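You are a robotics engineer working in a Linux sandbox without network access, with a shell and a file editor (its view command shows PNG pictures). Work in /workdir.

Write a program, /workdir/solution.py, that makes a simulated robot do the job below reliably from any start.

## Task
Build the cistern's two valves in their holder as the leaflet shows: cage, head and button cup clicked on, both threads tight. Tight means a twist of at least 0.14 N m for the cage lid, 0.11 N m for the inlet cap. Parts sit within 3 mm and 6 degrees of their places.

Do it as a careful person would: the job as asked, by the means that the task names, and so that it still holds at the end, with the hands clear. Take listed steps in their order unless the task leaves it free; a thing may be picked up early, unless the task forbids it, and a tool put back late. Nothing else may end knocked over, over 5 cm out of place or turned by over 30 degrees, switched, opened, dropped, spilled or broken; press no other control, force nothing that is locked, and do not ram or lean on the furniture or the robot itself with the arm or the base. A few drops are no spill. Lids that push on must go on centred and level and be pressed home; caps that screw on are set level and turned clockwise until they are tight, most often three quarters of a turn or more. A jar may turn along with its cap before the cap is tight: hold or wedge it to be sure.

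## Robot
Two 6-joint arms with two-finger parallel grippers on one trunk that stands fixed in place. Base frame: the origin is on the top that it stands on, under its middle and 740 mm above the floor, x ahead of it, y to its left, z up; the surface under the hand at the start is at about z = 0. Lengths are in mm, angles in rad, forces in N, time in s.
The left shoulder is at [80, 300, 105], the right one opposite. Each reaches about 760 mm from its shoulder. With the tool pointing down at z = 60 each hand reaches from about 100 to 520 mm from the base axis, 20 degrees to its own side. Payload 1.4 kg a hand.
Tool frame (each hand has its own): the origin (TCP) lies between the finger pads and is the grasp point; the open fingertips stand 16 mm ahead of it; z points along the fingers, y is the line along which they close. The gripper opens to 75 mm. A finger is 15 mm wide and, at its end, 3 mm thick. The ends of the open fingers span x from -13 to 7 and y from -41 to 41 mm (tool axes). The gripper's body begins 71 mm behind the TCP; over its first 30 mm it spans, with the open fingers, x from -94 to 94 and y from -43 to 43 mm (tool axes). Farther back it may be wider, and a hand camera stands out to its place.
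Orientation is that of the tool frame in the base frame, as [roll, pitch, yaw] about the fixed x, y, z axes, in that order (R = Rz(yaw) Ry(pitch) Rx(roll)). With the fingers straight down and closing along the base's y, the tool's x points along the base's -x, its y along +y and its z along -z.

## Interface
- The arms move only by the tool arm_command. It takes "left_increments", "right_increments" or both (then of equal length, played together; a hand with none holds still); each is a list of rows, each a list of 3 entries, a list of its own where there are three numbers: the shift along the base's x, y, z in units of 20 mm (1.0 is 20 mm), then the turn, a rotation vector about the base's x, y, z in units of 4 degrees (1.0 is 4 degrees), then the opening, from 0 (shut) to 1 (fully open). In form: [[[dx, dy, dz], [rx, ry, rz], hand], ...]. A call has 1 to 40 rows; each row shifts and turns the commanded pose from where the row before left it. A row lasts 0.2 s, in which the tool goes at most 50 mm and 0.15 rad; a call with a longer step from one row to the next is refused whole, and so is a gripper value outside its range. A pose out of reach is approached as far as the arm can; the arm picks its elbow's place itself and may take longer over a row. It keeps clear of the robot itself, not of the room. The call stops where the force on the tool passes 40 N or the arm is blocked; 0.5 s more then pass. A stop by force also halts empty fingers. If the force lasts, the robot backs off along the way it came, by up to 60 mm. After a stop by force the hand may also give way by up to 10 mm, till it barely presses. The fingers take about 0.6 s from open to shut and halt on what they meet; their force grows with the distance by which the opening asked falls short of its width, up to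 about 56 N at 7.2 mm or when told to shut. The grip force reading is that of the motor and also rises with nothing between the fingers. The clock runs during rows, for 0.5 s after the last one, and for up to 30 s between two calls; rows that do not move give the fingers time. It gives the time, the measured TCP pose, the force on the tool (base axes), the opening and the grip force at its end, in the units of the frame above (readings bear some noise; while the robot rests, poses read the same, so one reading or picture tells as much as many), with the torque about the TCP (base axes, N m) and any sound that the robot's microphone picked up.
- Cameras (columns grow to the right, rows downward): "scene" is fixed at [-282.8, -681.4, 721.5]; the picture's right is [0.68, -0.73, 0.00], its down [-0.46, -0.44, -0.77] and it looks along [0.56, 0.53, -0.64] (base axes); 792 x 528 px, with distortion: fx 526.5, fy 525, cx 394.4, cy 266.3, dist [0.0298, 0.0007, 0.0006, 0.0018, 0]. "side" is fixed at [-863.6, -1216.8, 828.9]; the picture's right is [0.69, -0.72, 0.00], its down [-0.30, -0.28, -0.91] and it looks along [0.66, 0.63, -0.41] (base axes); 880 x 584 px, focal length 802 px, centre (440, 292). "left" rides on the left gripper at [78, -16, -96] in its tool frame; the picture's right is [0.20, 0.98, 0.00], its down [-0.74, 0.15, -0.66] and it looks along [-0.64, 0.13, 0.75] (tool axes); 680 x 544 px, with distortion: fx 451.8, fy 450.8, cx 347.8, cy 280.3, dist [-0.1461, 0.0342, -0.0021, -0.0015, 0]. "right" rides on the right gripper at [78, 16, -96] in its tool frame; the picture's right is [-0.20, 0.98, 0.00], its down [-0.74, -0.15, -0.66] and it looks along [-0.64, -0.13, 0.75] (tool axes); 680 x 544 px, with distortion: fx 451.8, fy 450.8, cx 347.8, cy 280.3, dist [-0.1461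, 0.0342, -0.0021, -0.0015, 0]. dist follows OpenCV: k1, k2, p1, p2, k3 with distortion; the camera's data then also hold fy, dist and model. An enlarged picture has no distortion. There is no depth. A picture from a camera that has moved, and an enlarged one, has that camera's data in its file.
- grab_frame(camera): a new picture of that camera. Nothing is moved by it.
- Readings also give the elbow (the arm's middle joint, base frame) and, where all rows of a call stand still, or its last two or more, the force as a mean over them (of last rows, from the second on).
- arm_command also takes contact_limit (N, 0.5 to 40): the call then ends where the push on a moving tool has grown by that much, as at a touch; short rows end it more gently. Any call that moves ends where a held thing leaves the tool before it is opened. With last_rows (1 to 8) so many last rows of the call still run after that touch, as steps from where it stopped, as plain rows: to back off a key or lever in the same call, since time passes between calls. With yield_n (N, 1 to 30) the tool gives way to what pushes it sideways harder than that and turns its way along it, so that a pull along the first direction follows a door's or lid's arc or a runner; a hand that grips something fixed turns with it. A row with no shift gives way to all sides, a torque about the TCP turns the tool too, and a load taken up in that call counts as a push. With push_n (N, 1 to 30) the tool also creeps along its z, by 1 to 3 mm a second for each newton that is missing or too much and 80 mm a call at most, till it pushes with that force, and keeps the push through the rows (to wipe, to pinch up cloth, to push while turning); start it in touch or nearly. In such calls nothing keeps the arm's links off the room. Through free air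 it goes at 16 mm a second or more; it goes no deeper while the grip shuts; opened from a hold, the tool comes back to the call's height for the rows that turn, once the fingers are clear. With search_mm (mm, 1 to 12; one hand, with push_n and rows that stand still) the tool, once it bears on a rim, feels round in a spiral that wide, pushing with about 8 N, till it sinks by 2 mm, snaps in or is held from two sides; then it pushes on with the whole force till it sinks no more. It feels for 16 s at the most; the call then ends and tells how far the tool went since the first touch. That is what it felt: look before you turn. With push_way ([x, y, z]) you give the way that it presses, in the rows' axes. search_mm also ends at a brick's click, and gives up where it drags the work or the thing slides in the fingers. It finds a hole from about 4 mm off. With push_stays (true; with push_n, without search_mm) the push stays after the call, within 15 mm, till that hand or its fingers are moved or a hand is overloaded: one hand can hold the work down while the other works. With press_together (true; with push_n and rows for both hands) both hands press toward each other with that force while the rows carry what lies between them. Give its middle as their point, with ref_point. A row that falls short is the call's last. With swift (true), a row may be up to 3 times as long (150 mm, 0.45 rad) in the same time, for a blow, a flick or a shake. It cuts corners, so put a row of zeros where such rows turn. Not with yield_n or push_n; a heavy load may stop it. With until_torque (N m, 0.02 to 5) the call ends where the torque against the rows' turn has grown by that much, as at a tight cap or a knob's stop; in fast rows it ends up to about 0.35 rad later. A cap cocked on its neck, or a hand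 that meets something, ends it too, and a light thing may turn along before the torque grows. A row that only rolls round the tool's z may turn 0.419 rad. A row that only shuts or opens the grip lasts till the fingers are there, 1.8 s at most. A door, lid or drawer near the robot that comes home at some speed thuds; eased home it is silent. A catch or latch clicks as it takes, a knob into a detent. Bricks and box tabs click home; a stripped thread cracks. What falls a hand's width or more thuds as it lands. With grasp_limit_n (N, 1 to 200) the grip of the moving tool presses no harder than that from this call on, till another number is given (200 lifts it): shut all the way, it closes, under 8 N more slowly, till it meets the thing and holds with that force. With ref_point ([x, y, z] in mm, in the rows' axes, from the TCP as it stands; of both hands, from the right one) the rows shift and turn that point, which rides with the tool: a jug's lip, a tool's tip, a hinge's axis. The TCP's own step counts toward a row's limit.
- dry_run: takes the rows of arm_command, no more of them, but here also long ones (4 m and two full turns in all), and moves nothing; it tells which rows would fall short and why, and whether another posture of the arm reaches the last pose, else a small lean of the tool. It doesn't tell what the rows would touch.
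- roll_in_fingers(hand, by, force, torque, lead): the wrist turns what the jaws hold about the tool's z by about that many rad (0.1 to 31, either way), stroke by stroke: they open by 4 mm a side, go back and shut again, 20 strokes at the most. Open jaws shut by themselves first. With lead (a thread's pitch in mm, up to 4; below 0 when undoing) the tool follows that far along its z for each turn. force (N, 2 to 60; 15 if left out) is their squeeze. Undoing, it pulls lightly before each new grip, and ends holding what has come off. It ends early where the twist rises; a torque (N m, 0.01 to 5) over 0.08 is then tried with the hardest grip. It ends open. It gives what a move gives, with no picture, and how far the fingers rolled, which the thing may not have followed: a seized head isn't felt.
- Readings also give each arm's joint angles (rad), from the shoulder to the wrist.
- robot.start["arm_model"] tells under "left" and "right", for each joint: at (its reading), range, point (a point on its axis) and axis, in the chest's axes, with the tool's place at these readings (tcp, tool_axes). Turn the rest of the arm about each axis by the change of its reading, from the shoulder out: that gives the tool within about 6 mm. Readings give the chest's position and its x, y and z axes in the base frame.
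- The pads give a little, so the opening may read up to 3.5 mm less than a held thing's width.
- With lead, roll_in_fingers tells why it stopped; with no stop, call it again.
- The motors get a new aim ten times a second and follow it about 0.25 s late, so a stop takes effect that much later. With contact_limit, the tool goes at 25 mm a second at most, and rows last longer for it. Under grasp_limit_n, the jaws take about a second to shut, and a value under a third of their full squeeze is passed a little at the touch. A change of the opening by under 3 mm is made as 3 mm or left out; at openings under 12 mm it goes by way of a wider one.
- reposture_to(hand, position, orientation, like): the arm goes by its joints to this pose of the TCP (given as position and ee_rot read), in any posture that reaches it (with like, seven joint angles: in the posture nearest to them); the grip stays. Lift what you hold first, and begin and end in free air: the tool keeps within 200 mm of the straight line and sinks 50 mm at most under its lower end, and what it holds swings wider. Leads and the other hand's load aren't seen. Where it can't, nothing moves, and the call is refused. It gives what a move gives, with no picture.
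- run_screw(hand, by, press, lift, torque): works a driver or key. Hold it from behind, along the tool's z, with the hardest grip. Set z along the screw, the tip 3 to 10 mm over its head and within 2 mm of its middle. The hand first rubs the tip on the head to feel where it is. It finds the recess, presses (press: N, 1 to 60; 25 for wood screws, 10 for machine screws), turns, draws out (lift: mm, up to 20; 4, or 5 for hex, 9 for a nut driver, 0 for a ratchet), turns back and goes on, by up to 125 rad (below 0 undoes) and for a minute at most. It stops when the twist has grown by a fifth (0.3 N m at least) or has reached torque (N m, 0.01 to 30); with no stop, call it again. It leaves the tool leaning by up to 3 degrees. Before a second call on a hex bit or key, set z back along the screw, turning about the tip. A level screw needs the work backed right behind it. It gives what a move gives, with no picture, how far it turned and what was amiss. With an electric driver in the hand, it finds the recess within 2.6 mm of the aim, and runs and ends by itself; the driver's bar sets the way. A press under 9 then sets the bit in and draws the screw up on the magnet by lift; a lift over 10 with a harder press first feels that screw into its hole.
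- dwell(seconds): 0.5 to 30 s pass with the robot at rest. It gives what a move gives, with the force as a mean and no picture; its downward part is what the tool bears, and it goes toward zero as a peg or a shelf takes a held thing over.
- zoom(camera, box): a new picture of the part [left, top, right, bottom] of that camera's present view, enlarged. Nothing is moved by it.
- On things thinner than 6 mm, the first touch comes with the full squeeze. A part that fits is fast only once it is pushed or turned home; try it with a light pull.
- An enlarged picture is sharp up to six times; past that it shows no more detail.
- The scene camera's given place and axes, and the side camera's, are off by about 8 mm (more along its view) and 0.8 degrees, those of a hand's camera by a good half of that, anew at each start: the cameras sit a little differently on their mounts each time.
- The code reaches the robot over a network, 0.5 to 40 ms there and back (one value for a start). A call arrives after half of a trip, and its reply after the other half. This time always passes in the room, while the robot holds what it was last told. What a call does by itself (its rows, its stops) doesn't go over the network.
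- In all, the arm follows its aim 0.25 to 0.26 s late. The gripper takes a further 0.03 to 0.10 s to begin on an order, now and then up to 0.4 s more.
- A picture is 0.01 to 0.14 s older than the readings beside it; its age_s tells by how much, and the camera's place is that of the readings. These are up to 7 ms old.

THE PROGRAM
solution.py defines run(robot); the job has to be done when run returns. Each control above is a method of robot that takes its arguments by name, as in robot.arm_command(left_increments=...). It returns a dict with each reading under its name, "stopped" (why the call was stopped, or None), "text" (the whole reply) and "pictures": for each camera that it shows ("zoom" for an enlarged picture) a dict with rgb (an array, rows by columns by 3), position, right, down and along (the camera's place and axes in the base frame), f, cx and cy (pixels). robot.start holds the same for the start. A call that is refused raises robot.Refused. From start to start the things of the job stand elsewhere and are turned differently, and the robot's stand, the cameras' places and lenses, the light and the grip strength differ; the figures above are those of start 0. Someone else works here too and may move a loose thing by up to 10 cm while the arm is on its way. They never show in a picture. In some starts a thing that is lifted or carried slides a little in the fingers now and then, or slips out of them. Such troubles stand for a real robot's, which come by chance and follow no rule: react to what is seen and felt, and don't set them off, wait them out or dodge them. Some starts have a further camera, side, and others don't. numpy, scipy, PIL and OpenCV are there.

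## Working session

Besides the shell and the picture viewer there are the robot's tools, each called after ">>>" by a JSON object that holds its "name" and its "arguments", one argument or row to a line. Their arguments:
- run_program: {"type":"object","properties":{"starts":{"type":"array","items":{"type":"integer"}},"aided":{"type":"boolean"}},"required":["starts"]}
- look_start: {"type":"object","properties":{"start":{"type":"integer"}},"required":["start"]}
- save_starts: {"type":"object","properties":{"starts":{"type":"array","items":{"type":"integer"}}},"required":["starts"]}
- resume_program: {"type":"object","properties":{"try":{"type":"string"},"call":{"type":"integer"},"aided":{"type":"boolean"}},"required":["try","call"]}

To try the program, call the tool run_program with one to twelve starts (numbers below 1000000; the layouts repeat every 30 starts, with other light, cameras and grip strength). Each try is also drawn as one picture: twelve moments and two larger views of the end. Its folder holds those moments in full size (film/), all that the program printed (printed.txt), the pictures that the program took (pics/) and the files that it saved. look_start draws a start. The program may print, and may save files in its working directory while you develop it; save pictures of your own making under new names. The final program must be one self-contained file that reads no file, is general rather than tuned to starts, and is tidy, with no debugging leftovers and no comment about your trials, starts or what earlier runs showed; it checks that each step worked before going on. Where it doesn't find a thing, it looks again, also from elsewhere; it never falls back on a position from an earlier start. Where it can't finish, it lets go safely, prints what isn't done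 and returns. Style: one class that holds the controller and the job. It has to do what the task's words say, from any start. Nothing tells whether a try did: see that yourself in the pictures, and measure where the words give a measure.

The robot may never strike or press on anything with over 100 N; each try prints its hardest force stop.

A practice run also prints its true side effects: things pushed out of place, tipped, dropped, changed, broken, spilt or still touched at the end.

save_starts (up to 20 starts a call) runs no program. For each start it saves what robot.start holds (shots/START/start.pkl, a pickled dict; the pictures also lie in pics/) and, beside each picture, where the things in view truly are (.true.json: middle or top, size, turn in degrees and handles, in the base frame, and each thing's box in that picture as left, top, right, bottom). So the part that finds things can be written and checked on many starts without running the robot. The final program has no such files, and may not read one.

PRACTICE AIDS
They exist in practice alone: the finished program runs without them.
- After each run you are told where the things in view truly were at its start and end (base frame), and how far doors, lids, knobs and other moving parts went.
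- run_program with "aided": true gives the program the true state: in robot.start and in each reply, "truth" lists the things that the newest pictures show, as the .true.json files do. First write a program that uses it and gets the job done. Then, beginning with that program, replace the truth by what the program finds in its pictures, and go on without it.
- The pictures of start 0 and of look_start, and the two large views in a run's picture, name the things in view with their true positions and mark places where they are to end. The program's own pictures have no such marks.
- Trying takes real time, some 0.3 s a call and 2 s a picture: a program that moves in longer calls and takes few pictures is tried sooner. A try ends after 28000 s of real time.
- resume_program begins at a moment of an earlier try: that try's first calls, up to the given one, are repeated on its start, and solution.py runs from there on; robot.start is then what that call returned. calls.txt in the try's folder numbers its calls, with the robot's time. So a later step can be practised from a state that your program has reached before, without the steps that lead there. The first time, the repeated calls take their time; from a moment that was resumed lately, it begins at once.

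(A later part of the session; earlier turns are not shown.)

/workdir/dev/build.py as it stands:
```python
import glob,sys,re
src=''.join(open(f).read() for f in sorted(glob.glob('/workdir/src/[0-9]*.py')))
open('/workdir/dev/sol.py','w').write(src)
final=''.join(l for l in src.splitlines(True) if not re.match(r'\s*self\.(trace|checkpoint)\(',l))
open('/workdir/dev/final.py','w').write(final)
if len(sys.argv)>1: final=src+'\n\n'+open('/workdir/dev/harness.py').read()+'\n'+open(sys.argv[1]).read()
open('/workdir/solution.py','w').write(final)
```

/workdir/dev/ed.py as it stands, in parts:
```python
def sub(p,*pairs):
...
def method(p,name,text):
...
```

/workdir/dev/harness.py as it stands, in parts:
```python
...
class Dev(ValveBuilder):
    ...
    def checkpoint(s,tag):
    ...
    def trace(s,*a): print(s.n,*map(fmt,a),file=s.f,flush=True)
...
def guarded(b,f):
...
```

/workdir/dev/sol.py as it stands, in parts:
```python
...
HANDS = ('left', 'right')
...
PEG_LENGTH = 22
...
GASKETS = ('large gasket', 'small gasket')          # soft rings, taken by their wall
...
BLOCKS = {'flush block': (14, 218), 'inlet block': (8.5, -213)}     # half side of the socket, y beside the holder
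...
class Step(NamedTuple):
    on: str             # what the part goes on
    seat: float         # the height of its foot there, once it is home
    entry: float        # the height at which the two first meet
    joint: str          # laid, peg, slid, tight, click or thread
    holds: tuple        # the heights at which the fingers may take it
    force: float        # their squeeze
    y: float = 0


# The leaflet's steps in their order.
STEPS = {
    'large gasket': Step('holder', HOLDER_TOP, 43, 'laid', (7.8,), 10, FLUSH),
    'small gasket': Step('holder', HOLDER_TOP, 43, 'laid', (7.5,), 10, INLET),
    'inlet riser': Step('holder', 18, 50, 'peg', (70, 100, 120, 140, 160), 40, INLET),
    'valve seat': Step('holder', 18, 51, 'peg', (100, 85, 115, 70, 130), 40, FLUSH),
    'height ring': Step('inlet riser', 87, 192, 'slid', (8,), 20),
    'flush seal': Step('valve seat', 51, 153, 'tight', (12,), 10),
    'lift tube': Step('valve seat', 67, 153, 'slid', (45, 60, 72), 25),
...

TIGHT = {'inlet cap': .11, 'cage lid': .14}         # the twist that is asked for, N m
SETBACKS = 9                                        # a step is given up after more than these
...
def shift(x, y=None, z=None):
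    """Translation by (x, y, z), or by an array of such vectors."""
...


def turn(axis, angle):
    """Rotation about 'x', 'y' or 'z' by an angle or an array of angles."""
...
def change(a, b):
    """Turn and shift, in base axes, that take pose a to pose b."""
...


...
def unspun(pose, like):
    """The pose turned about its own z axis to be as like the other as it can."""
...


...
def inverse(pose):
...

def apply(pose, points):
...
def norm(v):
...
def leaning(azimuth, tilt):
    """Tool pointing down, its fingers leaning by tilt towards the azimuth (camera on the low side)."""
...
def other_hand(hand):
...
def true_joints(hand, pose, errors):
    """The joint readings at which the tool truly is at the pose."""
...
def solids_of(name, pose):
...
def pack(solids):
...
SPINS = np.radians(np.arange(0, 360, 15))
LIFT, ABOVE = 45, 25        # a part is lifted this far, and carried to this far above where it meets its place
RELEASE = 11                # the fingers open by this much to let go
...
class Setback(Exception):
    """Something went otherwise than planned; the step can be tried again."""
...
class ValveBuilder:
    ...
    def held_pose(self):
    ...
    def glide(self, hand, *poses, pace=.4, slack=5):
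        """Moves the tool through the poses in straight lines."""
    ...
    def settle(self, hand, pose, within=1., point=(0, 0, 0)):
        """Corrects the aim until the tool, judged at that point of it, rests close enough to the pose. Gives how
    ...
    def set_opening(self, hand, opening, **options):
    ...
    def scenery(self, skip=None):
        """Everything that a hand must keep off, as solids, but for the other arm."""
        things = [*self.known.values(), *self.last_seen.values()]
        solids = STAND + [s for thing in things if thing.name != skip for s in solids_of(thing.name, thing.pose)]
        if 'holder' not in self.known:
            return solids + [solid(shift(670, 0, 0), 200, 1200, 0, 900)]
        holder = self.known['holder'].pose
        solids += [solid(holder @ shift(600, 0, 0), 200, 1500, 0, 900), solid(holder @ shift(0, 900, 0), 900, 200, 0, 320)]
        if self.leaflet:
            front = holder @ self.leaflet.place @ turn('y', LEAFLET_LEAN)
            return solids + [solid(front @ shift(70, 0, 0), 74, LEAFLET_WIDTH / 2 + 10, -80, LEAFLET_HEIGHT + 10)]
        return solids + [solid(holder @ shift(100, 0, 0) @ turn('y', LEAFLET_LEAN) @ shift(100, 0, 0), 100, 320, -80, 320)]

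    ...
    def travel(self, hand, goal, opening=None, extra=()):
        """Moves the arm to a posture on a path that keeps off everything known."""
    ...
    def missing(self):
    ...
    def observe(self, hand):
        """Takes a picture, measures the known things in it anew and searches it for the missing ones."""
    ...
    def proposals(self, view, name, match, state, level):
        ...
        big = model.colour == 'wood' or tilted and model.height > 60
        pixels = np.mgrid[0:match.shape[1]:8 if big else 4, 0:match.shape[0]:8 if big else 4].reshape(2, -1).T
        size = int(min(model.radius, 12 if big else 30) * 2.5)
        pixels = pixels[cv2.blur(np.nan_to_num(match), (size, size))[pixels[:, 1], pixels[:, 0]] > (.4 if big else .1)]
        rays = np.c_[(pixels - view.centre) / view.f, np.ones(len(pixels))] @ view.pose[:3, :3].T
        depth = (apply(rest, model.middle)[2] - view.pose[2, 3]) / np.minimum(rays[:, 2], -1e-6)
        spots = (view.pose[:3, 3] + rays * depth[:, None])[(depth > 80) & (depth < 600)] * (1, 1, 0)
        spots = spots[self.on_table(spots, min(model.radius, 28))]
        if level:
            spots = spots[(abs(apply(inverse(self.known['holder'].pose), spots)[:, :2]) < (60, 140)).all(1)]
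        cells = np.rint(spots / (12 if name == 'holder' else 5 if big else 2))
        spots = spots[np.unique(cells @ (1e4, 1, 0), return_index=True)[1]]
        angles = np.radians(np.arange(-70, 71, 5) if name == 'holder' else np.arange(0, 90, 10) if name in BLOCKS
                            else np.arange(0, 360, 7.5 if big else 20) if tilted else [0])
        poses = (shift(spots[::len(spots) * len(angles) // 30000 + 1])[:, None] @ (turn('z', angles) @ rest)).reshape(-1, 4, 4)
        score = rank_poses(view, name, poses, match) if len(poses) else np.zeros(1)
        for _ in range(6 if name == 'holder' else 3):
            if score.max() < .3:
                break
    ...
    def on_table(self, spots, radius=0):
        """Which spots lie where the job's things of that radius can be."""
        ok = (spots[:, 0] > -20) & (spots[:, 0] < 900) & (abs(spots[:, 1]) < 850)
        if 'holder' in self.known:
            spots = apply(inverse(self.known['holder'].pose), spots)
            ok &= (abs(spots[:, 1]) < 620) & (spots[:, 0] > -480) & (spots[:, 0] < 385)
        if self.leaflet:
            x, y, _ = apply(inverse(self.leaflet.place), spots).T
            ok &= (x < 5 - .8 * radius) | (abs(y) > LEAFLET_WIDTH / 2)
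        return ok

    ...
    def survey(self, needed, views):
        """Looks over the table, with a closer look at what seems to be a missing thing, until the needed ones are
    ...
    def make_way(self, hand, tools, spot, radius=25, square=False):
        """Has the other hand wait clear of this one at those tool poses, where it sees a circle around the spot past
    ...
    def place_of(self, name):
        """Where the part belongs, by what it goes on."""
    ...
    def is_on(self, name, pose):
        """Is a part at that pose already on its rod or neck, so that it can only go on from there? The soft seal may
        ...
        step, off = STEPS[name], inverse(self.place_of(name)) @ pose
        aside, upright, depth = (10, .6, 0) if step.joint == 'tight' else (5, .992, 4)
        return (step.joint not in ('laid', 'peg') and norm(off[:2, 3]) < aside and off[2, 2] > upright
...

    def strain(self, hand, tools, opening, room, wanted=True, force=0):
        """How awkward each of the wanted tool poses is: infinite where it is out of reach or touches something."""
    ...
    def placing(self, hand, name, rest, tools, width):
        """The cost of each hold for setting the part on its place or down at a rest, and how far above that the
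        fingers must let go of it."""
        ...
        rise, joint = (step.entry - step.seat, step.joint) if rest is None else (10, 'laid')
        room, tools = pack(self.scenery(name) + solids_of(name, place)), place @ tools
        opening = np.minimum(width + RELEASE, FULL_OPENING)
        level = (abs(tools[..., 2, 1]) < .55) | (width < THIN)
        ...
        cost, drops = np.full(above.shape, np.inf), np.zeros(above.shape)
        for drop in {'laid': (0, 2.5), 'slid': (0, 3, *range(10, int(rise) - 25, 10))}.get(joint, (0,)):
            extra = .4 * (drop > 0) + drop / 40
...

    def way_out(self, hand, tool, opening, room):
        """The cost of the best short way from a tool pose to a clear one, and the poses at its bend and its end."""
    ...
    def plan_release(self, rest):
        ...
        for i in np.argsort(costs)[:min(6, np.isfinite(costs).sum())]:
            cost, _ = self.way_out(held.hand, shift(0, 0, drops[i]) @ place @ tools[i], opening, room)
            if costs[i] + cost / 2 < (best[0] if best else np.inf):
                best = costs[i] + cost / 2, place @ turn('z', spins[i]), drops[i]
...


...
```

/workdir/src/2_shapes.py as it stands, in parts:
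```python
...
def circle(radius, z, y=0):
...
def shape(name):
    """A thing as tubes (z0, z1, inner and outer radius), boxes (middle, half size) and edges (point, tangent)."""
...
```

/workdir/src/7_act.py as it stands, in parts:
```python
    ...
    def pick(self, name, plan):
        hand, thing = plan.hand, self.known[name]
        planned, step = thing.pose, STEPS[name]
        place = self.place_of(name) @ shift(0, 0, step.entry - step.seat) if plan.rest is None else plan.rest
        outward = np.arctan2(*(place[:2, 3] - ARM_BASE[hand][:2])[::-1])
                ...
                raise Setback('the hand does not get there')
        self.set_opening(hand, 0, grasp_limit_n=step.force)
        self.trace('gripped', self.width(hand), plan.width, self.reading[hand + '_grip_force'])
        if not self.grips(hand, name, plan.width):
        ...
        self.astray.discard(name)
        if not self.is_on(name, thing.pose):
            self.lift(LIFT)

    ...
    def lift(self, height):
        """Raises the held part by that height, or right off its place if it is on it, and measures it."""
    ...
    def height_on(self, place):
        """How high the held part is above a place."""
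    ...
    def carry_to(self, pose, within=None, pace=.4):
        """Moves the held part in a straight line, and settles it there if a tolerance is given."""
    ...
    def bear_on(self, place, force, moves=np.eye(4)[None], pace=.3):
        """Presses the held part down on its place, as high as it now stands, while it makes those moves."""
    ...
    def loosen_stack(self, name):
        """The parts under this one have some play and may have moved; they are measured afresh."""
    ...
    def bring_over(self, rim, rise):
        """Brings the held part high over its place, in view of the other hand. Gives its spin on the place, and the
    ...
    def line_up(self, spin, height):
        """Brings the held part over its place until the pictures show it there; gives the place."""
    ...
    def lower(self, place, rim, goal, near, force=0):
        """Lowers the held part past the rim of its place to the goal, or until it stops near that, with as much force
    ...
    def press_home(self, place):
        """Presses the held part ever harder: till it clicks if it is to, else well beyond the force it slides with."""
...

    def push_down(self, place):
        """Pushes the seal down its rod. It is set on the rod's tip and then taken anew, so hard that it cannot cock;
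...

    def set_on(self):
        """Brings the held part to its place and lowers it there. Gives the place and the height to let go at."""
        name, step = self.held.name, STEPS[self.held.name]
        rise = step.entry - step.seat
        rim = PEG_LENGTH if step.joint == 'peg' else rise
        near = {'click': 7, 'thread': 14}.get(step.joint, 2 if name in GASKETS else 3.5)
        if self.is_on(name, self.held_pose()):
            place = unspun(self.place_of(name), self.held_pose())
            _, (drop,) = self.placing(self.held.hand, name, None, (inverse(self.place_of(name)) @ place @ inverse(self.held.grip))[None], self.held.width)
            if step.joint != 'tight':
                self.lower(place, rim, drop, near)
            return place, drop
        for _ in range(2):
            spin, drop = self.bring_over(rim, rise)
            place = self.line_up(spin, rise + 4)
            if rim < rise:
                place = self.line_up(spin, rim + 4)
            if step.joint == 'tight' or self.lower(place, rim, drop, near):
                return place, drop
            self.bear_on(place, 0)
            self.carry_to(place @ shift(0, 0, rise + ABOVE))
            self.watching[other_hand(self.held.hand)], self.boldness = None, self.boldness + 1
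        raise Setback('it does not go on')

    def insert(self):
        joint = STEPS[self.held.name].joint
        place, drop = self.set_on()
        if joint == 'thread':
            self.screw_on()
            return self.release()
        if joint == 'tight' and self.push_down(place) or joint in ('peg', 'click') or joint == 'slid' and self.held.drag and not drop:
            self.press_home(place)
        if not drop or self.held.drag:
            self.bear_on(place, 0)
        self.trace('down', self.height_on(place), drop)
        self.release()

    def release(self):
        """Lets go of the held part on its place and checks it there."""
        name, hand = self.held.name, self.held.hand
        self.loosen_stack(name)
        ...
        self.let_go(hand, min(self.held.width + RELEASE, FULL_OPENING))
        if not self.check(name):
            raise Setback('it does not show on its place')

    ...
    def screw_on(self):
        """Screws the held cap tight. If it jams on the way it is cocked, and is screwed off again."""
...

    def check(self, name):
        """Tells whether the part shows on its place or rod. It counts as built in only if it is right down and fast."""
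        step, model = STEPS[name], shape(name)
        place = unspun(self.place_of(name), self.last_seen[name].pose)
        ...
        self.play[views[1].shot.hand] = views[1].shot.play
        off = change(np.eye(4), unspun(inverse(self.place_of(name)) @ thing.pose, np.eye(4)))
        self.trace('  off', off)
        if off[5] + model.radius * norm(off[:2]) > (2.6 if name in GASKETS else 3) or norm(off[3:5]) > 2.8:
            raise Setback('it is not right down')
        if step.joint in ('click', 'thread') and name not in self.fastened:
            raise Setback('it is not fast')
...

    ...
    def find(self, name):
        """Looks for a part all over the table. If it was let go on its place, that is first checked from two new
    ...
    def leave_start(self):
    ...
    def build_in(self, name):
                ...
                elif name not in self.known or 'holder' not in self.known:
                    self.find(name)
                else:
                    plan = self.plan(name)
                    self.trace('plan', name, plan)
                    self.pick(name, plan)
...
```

```bash
cd /workdir/dev; export OMP_NUM_THREADS=1; cp -r ../src ../src_052; python - <<'EOF'
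from ed import *
sub('1', "Step('valve seat', 51, 153, 'tight', (12,), 10)", "Step('valve seat', 51, 153, 'tight', (12,), 5)",
 "    y: float = 0\n", "    y: float = 0\n\n    @property\n    def rise(self):\n        return self.entry - self.seat\n",
 "TIGHT = {'inlet cap': .11,", "FIRM = 40                                           # the squeeze on the seal once the rod is through it\nTIGHT = {'inlet cap': .11,")
import re,glob
for p in glob.glob('/workdir/src/[4-7]*.py'):
    s=open(p).read(); t=s.replace('step.entry - step.seat','step.rise').replace('STEPS[name].entry - STEPS[name].seat','STEPS[name].rise'); open(p,'w').write(t)
sub('6', "(10, .6, 0) if step.joint == 'tight'", "(10, .6, -3) if step.joint == 'tight'",
 "room, tools = pack(self.scenery(name) + solids_of(name, place)), place @ tools\n        opening", "room, tools = pack(self.scenery(name)), place @ tools\n        opening",
 "{'laid': (0, 2.5),", "{'laid': (0, 2.5, rise / 4),",
 "            cost, _ = self.way_out(held.hand, shift(0, 0, drops[i]) @ place @ tools[i], opening, room)\n", "            cost = min(self.way_out(held.hand, shift(0, 0, drops[i]) @ place @ tools[i], opening, room)[0], 20)\n")
sub('7', "        self.set_opening(hand, 0, grasp_limit_n=step.force)\n        self.trace('gripped'", "        self.set_opening(hand, 0, grasp_limit_n=FIRM if on and step.joint == 'tight' else step.force)\n        self.trace('gripped'",
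 "planned, step = thing.pose, STEPS[name]\n", "planned, step, on = thing.pose, STEPS[name], self.is_on(name, thing.pose)\n",
 "        if not self.is_on(name, thing.pose):\n            self.lift(LIFT)", "        if not on:\n            self.lift(LIFT)")
method('7','push_down','''
    def perch_seal(self):
        """Sets the held seal on the tip of its rod, where it sticks."""
        rise = STEPS[self.held.name].rise
        spin, _ = self.bring_over(rise, rise)
        self.carry_to(self.line_up(spin, rise + 4) @ shift(0, 0, rise - 4), pace=.15)
        self.release(self.locate)

    def is_perched(self, name):
        """Is this the seal, and is it on its rod but not so far down that the rod is through it?"""
        step, pose = STEPS[name], self.known[name].pose
        return step.joint == 'tight' and self.is_on(name, pose) and (pose - self.place_of(name))[2, 3] > step.rise - 14

    def start_seal(self, name):
        """Pushes the perched seal down until the rod is through it. A grip would squash it, so the flat fronts of the
        open fingers bear on its flange, which also sets it level."""
        rise, opening, seal = STEPS[name].rise, 27, self.known[name].pose
        holds = turn('z', SPINS) @ shift(0, 0, 8.8) @ leaning(0, np.pi / 2) @ shift(0, 0, -3)
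        tools = self.place_of(name) @ shift(0, 0, [rise, rise + 30, rise - 30])[:, None] @ holds
        costs = np.array([self.strain(hand, tools, opening, pack(self.scenery(name)), force=18).max(0) for hand in HANDS])
        costs += 10 * abs(tools[0, :, :3, 1] @ seal[:3, 2]) + self.rng.uniform(0, .01 + self.boldness, costs.shape)
        if not np.isfinite(costs.min()):
            raise Setback('no hand can push it')
        side, spin = np.unravel_index(costs.argmin(), costs.shape)
        hand, hold = HANDS[side], holds[spin]
        self.trace('start seal', hand, costs.min(), (inverse(self.place_of(name)) @ seal)[:3, 2:].T)
        self.make_way(hand, tools[:, spin], seal[:3, 3])
        self.travel(hand, true_joints(hand, tools[1, spin], self.errors[hand]), opening)
        self.loosen_stack(name)
        for above in (10, 2):
            self.observe(hand)
            if name not in self.known:
                raise Setback('it is no longer where it was')
            place = self.place_of(name)
            over = shift(0, 0, apply(inverse(place) @ self.known[name].pose, circle(21, 0)[:, :3])[:, 2].max() + above)
            self.glide(hand, place @ over @ hold)
            self.settle(hand, place @ over @ hold, 1.2)
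        self.held = SimpleNamespace(name=name, hand=hand, width=opening - RELEASE, drag=0, grip=inverse(hold),
                                    origin=self.known.pop(name).pose)
        self.lower(place, np.inf, rise - 20, 0, 4)
        self.bear_on(place, 0)
        self.release(self.locate)
''')
method('7','set_on','''
    def set_on(self):
        """Brings the held part to its place and lowers it there. Gives the place and the height to let go at."""
        name, step = self.held.name, STEPS[self.held.name]
        rim = PEG_LENGTH if step.joint == 'peg' else step.rise
        near = {'click': 7, 'thread': 14}.get(step.joint, 2 if name in GASKETS else 3.5)
        if self.is_on(name, self.held_pose()):
            place = unspun(self.place_of(name), self.held_pose())
            hold = inverse(self.place_of(name)) @ place @ inverse(self.held.grip)
            _, (drop,) = self.placing(self.held.hand, name, None, hold[None], self.held.width)
            self.lower(place, rim, drop, near, 4 * (step.joint == 'tight'))
            return place, drop
        for _ in range(2):
            spin, drop = self.bring_over(rim, step.rise)
            place = self.line_up(spin, step.rise + 4)
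            if rim < step.rise:
                place = self.line_up(spin, rim + 4)
            if self.lower(place, rim, drop, near):
                return place, drop
            self.bear_on(place, 0)
            self.carry_to(place @ shift(0, 0, step.rise + ABOVE))
            self.watching[other_hand(self.held.hand)], self.boldness = None, self.boldness + 1
        raise Setback('it does not go on')
''')
method('7','insert','''
    def insert(self):
        joint = STEPS[self.held.name].joint
        if joint == 'tight' and not self.is_on(self.held.name, self.held_pose()):
            return self.perch_seal()
        place, drop = self.set_on()
        if joint == 'thread':
            self.screw_on()
        else:
            if joint in ('peg', 'click', 'tight') or joint == 'slid' and self.held.drag and not drop:
                self.press_home(place)
            if not drop or self.held.drag:
                self.bear_on(place, 0)
        self.trace('down', self.height_on(place), drop)
        self.release(self.check)
''')
sub('7', '''    def release(self):
        """Lets go of the held part on its place and checks it there."""''', '''    def release(self, check):
        """Lets go of the held part on its place and checks it there in that way."""''',
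 "        if not self.check(name):\n            raise Setback('it does not show on its place')", "        if not check(name):\n            raise Setback('it does not show on its place')",
 '''    def check(self, name):
        """Tells whether the part shows on its place or rod. It counts as built in only if it is right down and fast."""
''','''    def locate(self, name):
        """Tells whether the part shows on its place or rod, and notes it there."""
''',
 '''        off = change(np.eye(4), unspun(inverse(self.place_of(name)) @ thing.pose, np.eye(4)))
        self.trace('  off', off)
        if off[5] + model.radius * norm(off[:2]) >''', '''        self.trace('  off', change(np.eye(4), unspun(inverse(self.place_of(name)) @ thing.pose, np.eye(4))))
        return True

    def check(self, name):
        """Locates the part on its place. It counts as built in only if it is right down and fast."""
        if not self.locate(name):
            return False
        off = change(np.eye(4), unspun(inverse(self.place_of(name)) @ self.known[name].pose, np.eye(4)))
        if off[5] + shape(name).radius * norm(off[:2]) >''',
 "        if step.joint in ('click', 'thread') and name not in self.fastened:", "        if STEPS[name].joint in ('click', 'thread') and name not in self.fastened:",
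 "                    self.release()\n", "                    self.release(self.check)\n",
 '''                    self.find(name)
                else:''', '''                    self.find(name)
                elif self.is_perched(name):
                    self.start_seal(name)
                else:''')
sub('5', """        if level:
            spots = spots[(abs(apply(inverse(self.known['holder'].pose), spots)[:, :2]) < (60, 140)).all(1)]
""", """        if 'holder' in self.known:
            spots = spots[(abs(apply(inverse(self.known['holder'].pose), spots)[:, :2]) < (58, 138)).all(1) == bool(level)]
""")
sub('4', """        if self.leaflet:
            front = holder""", """        solids += [s for name, (_, y) in BLOCKS.items() if name not in self.known for s in solids_of(name, holder @ shift(30, y, 0))]
        if self.leaflet:
            front = holder""")
EOF
grep -n "step, model\|step\b.*STEPS" ../src/7_act.py | head -20; sed -n 30,60p ../src/2_shapes.py
cat > e_seal.py <<'EOF'
def job(b,robot):
    b.leave_start(); b.survey(['holder','large gasket','valve seat','flush seal'],36)
    b.survey(b.missing(),12); b.checkpoint('survey')
    for n in ('large gasket','valve seat','flush seal'): b.build_in(n)
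def run(robot):
    b=Dev(robot); guarded(b,lambda:job(b,robot))
EOF
python build.py e_seal.py; python -c "import sol"
```

```text
6:        planned, step, on = thing.pose, STEPS[name], self.is_on(name, thing.pose)
47:        hand, step = self.held.hand, STEPS[self.held.name]
183:        step, pose = STEPS[name], self.known[name].pose
218:        name, step = self.held.name, STEPS[self.held.name]
333:        step, model = STEPS[name], shape(name)
343:        step, model = STEPS[name], shape(name)
            radii = sorted(np.interp(z, *zip(*sorted([a[::-1], b[::-1]]))) for a, b in sides
                           if min(a[1], b[1]) <= z0 and max(a[1], b[1]) >= z1 for z in (z0, z1))
            tubes.append((z0, z1, radii[1], radii[-2]))
        edges = [circle(r, z) for r, z in profile if r]
        walls = [(a[0], z) for a, b in sides if a[0] == b[0] > 0 for z in np.arange(a[1] + .75, b[1], 1.5)]
        if name in PEGS:
            half = PEGS[name]
            boxes = [(0, 0, PEG_LENGTH / 2, half, half, PEG_LENGTH / 2)]
            edges += rectangle(half, half, 0)
            edges += [line((x, y, 0), (x, y, PEG_LENGTH)) for x in (-half, half) for y in (-half, half)]
        height, radius = levels[-1], max(r for r, _ in profile)
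    elif name == 'holder':
        colour, height, radius = 'wood', HOLDER_TOP, 150
        boxes = [(0, 2.8, height / 2, 55, 135, height / 2)]
        edges = rectangle(55, 135, height, 2.8, 7) + rectangle(55, 135, 0, 2.8, 7)
        for y, half, ring in ((FLUSH, 14, 29.3), (INLET, 8.5, 21.3)):
            edges += rectangle(half, half, height, y) + [circle(r, height + 2.9, y) for r in (ring, ring + 2.5)]
    elif name in BLOCKS:
        colour, height, radius = 'wood', 26, 50
        boxes = [(0, 0, 13, 35, 35, 13)]
        edges = rectangle(35, 35, 26, 0, 5) + rectangle(35, 35, 0, 0, 5) + rectangle(*[BLOCKS[name][0]] * 2, 26)
    else:
        colour, height, radius = 'white', LEAFLET_HEIGHT, LEAFLET_WIDTH / 2
        boxes = [(5, 0, height / 2, 5, radius, height / 2)]
        edges = [line((0, -radius, z), (0, radius, z)) for z in (0, height)]
    period = 0 if name in PARTS and name not in PEGS else 2 * np.pi if name == 'holder' else np.pi / 2
    return SimpleNamespace(colour=colour, height=height, radius=radius, period=period, edges=np.vstack(edges),
                           tubes=np.reshape(tubes, (-1, 4)), boxes=np.reshape(boxes, (-1, 6)),
                           walls=np.reshape(walls, (-1, 2)), middle=np.array([0, 0, height / 2]))
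```

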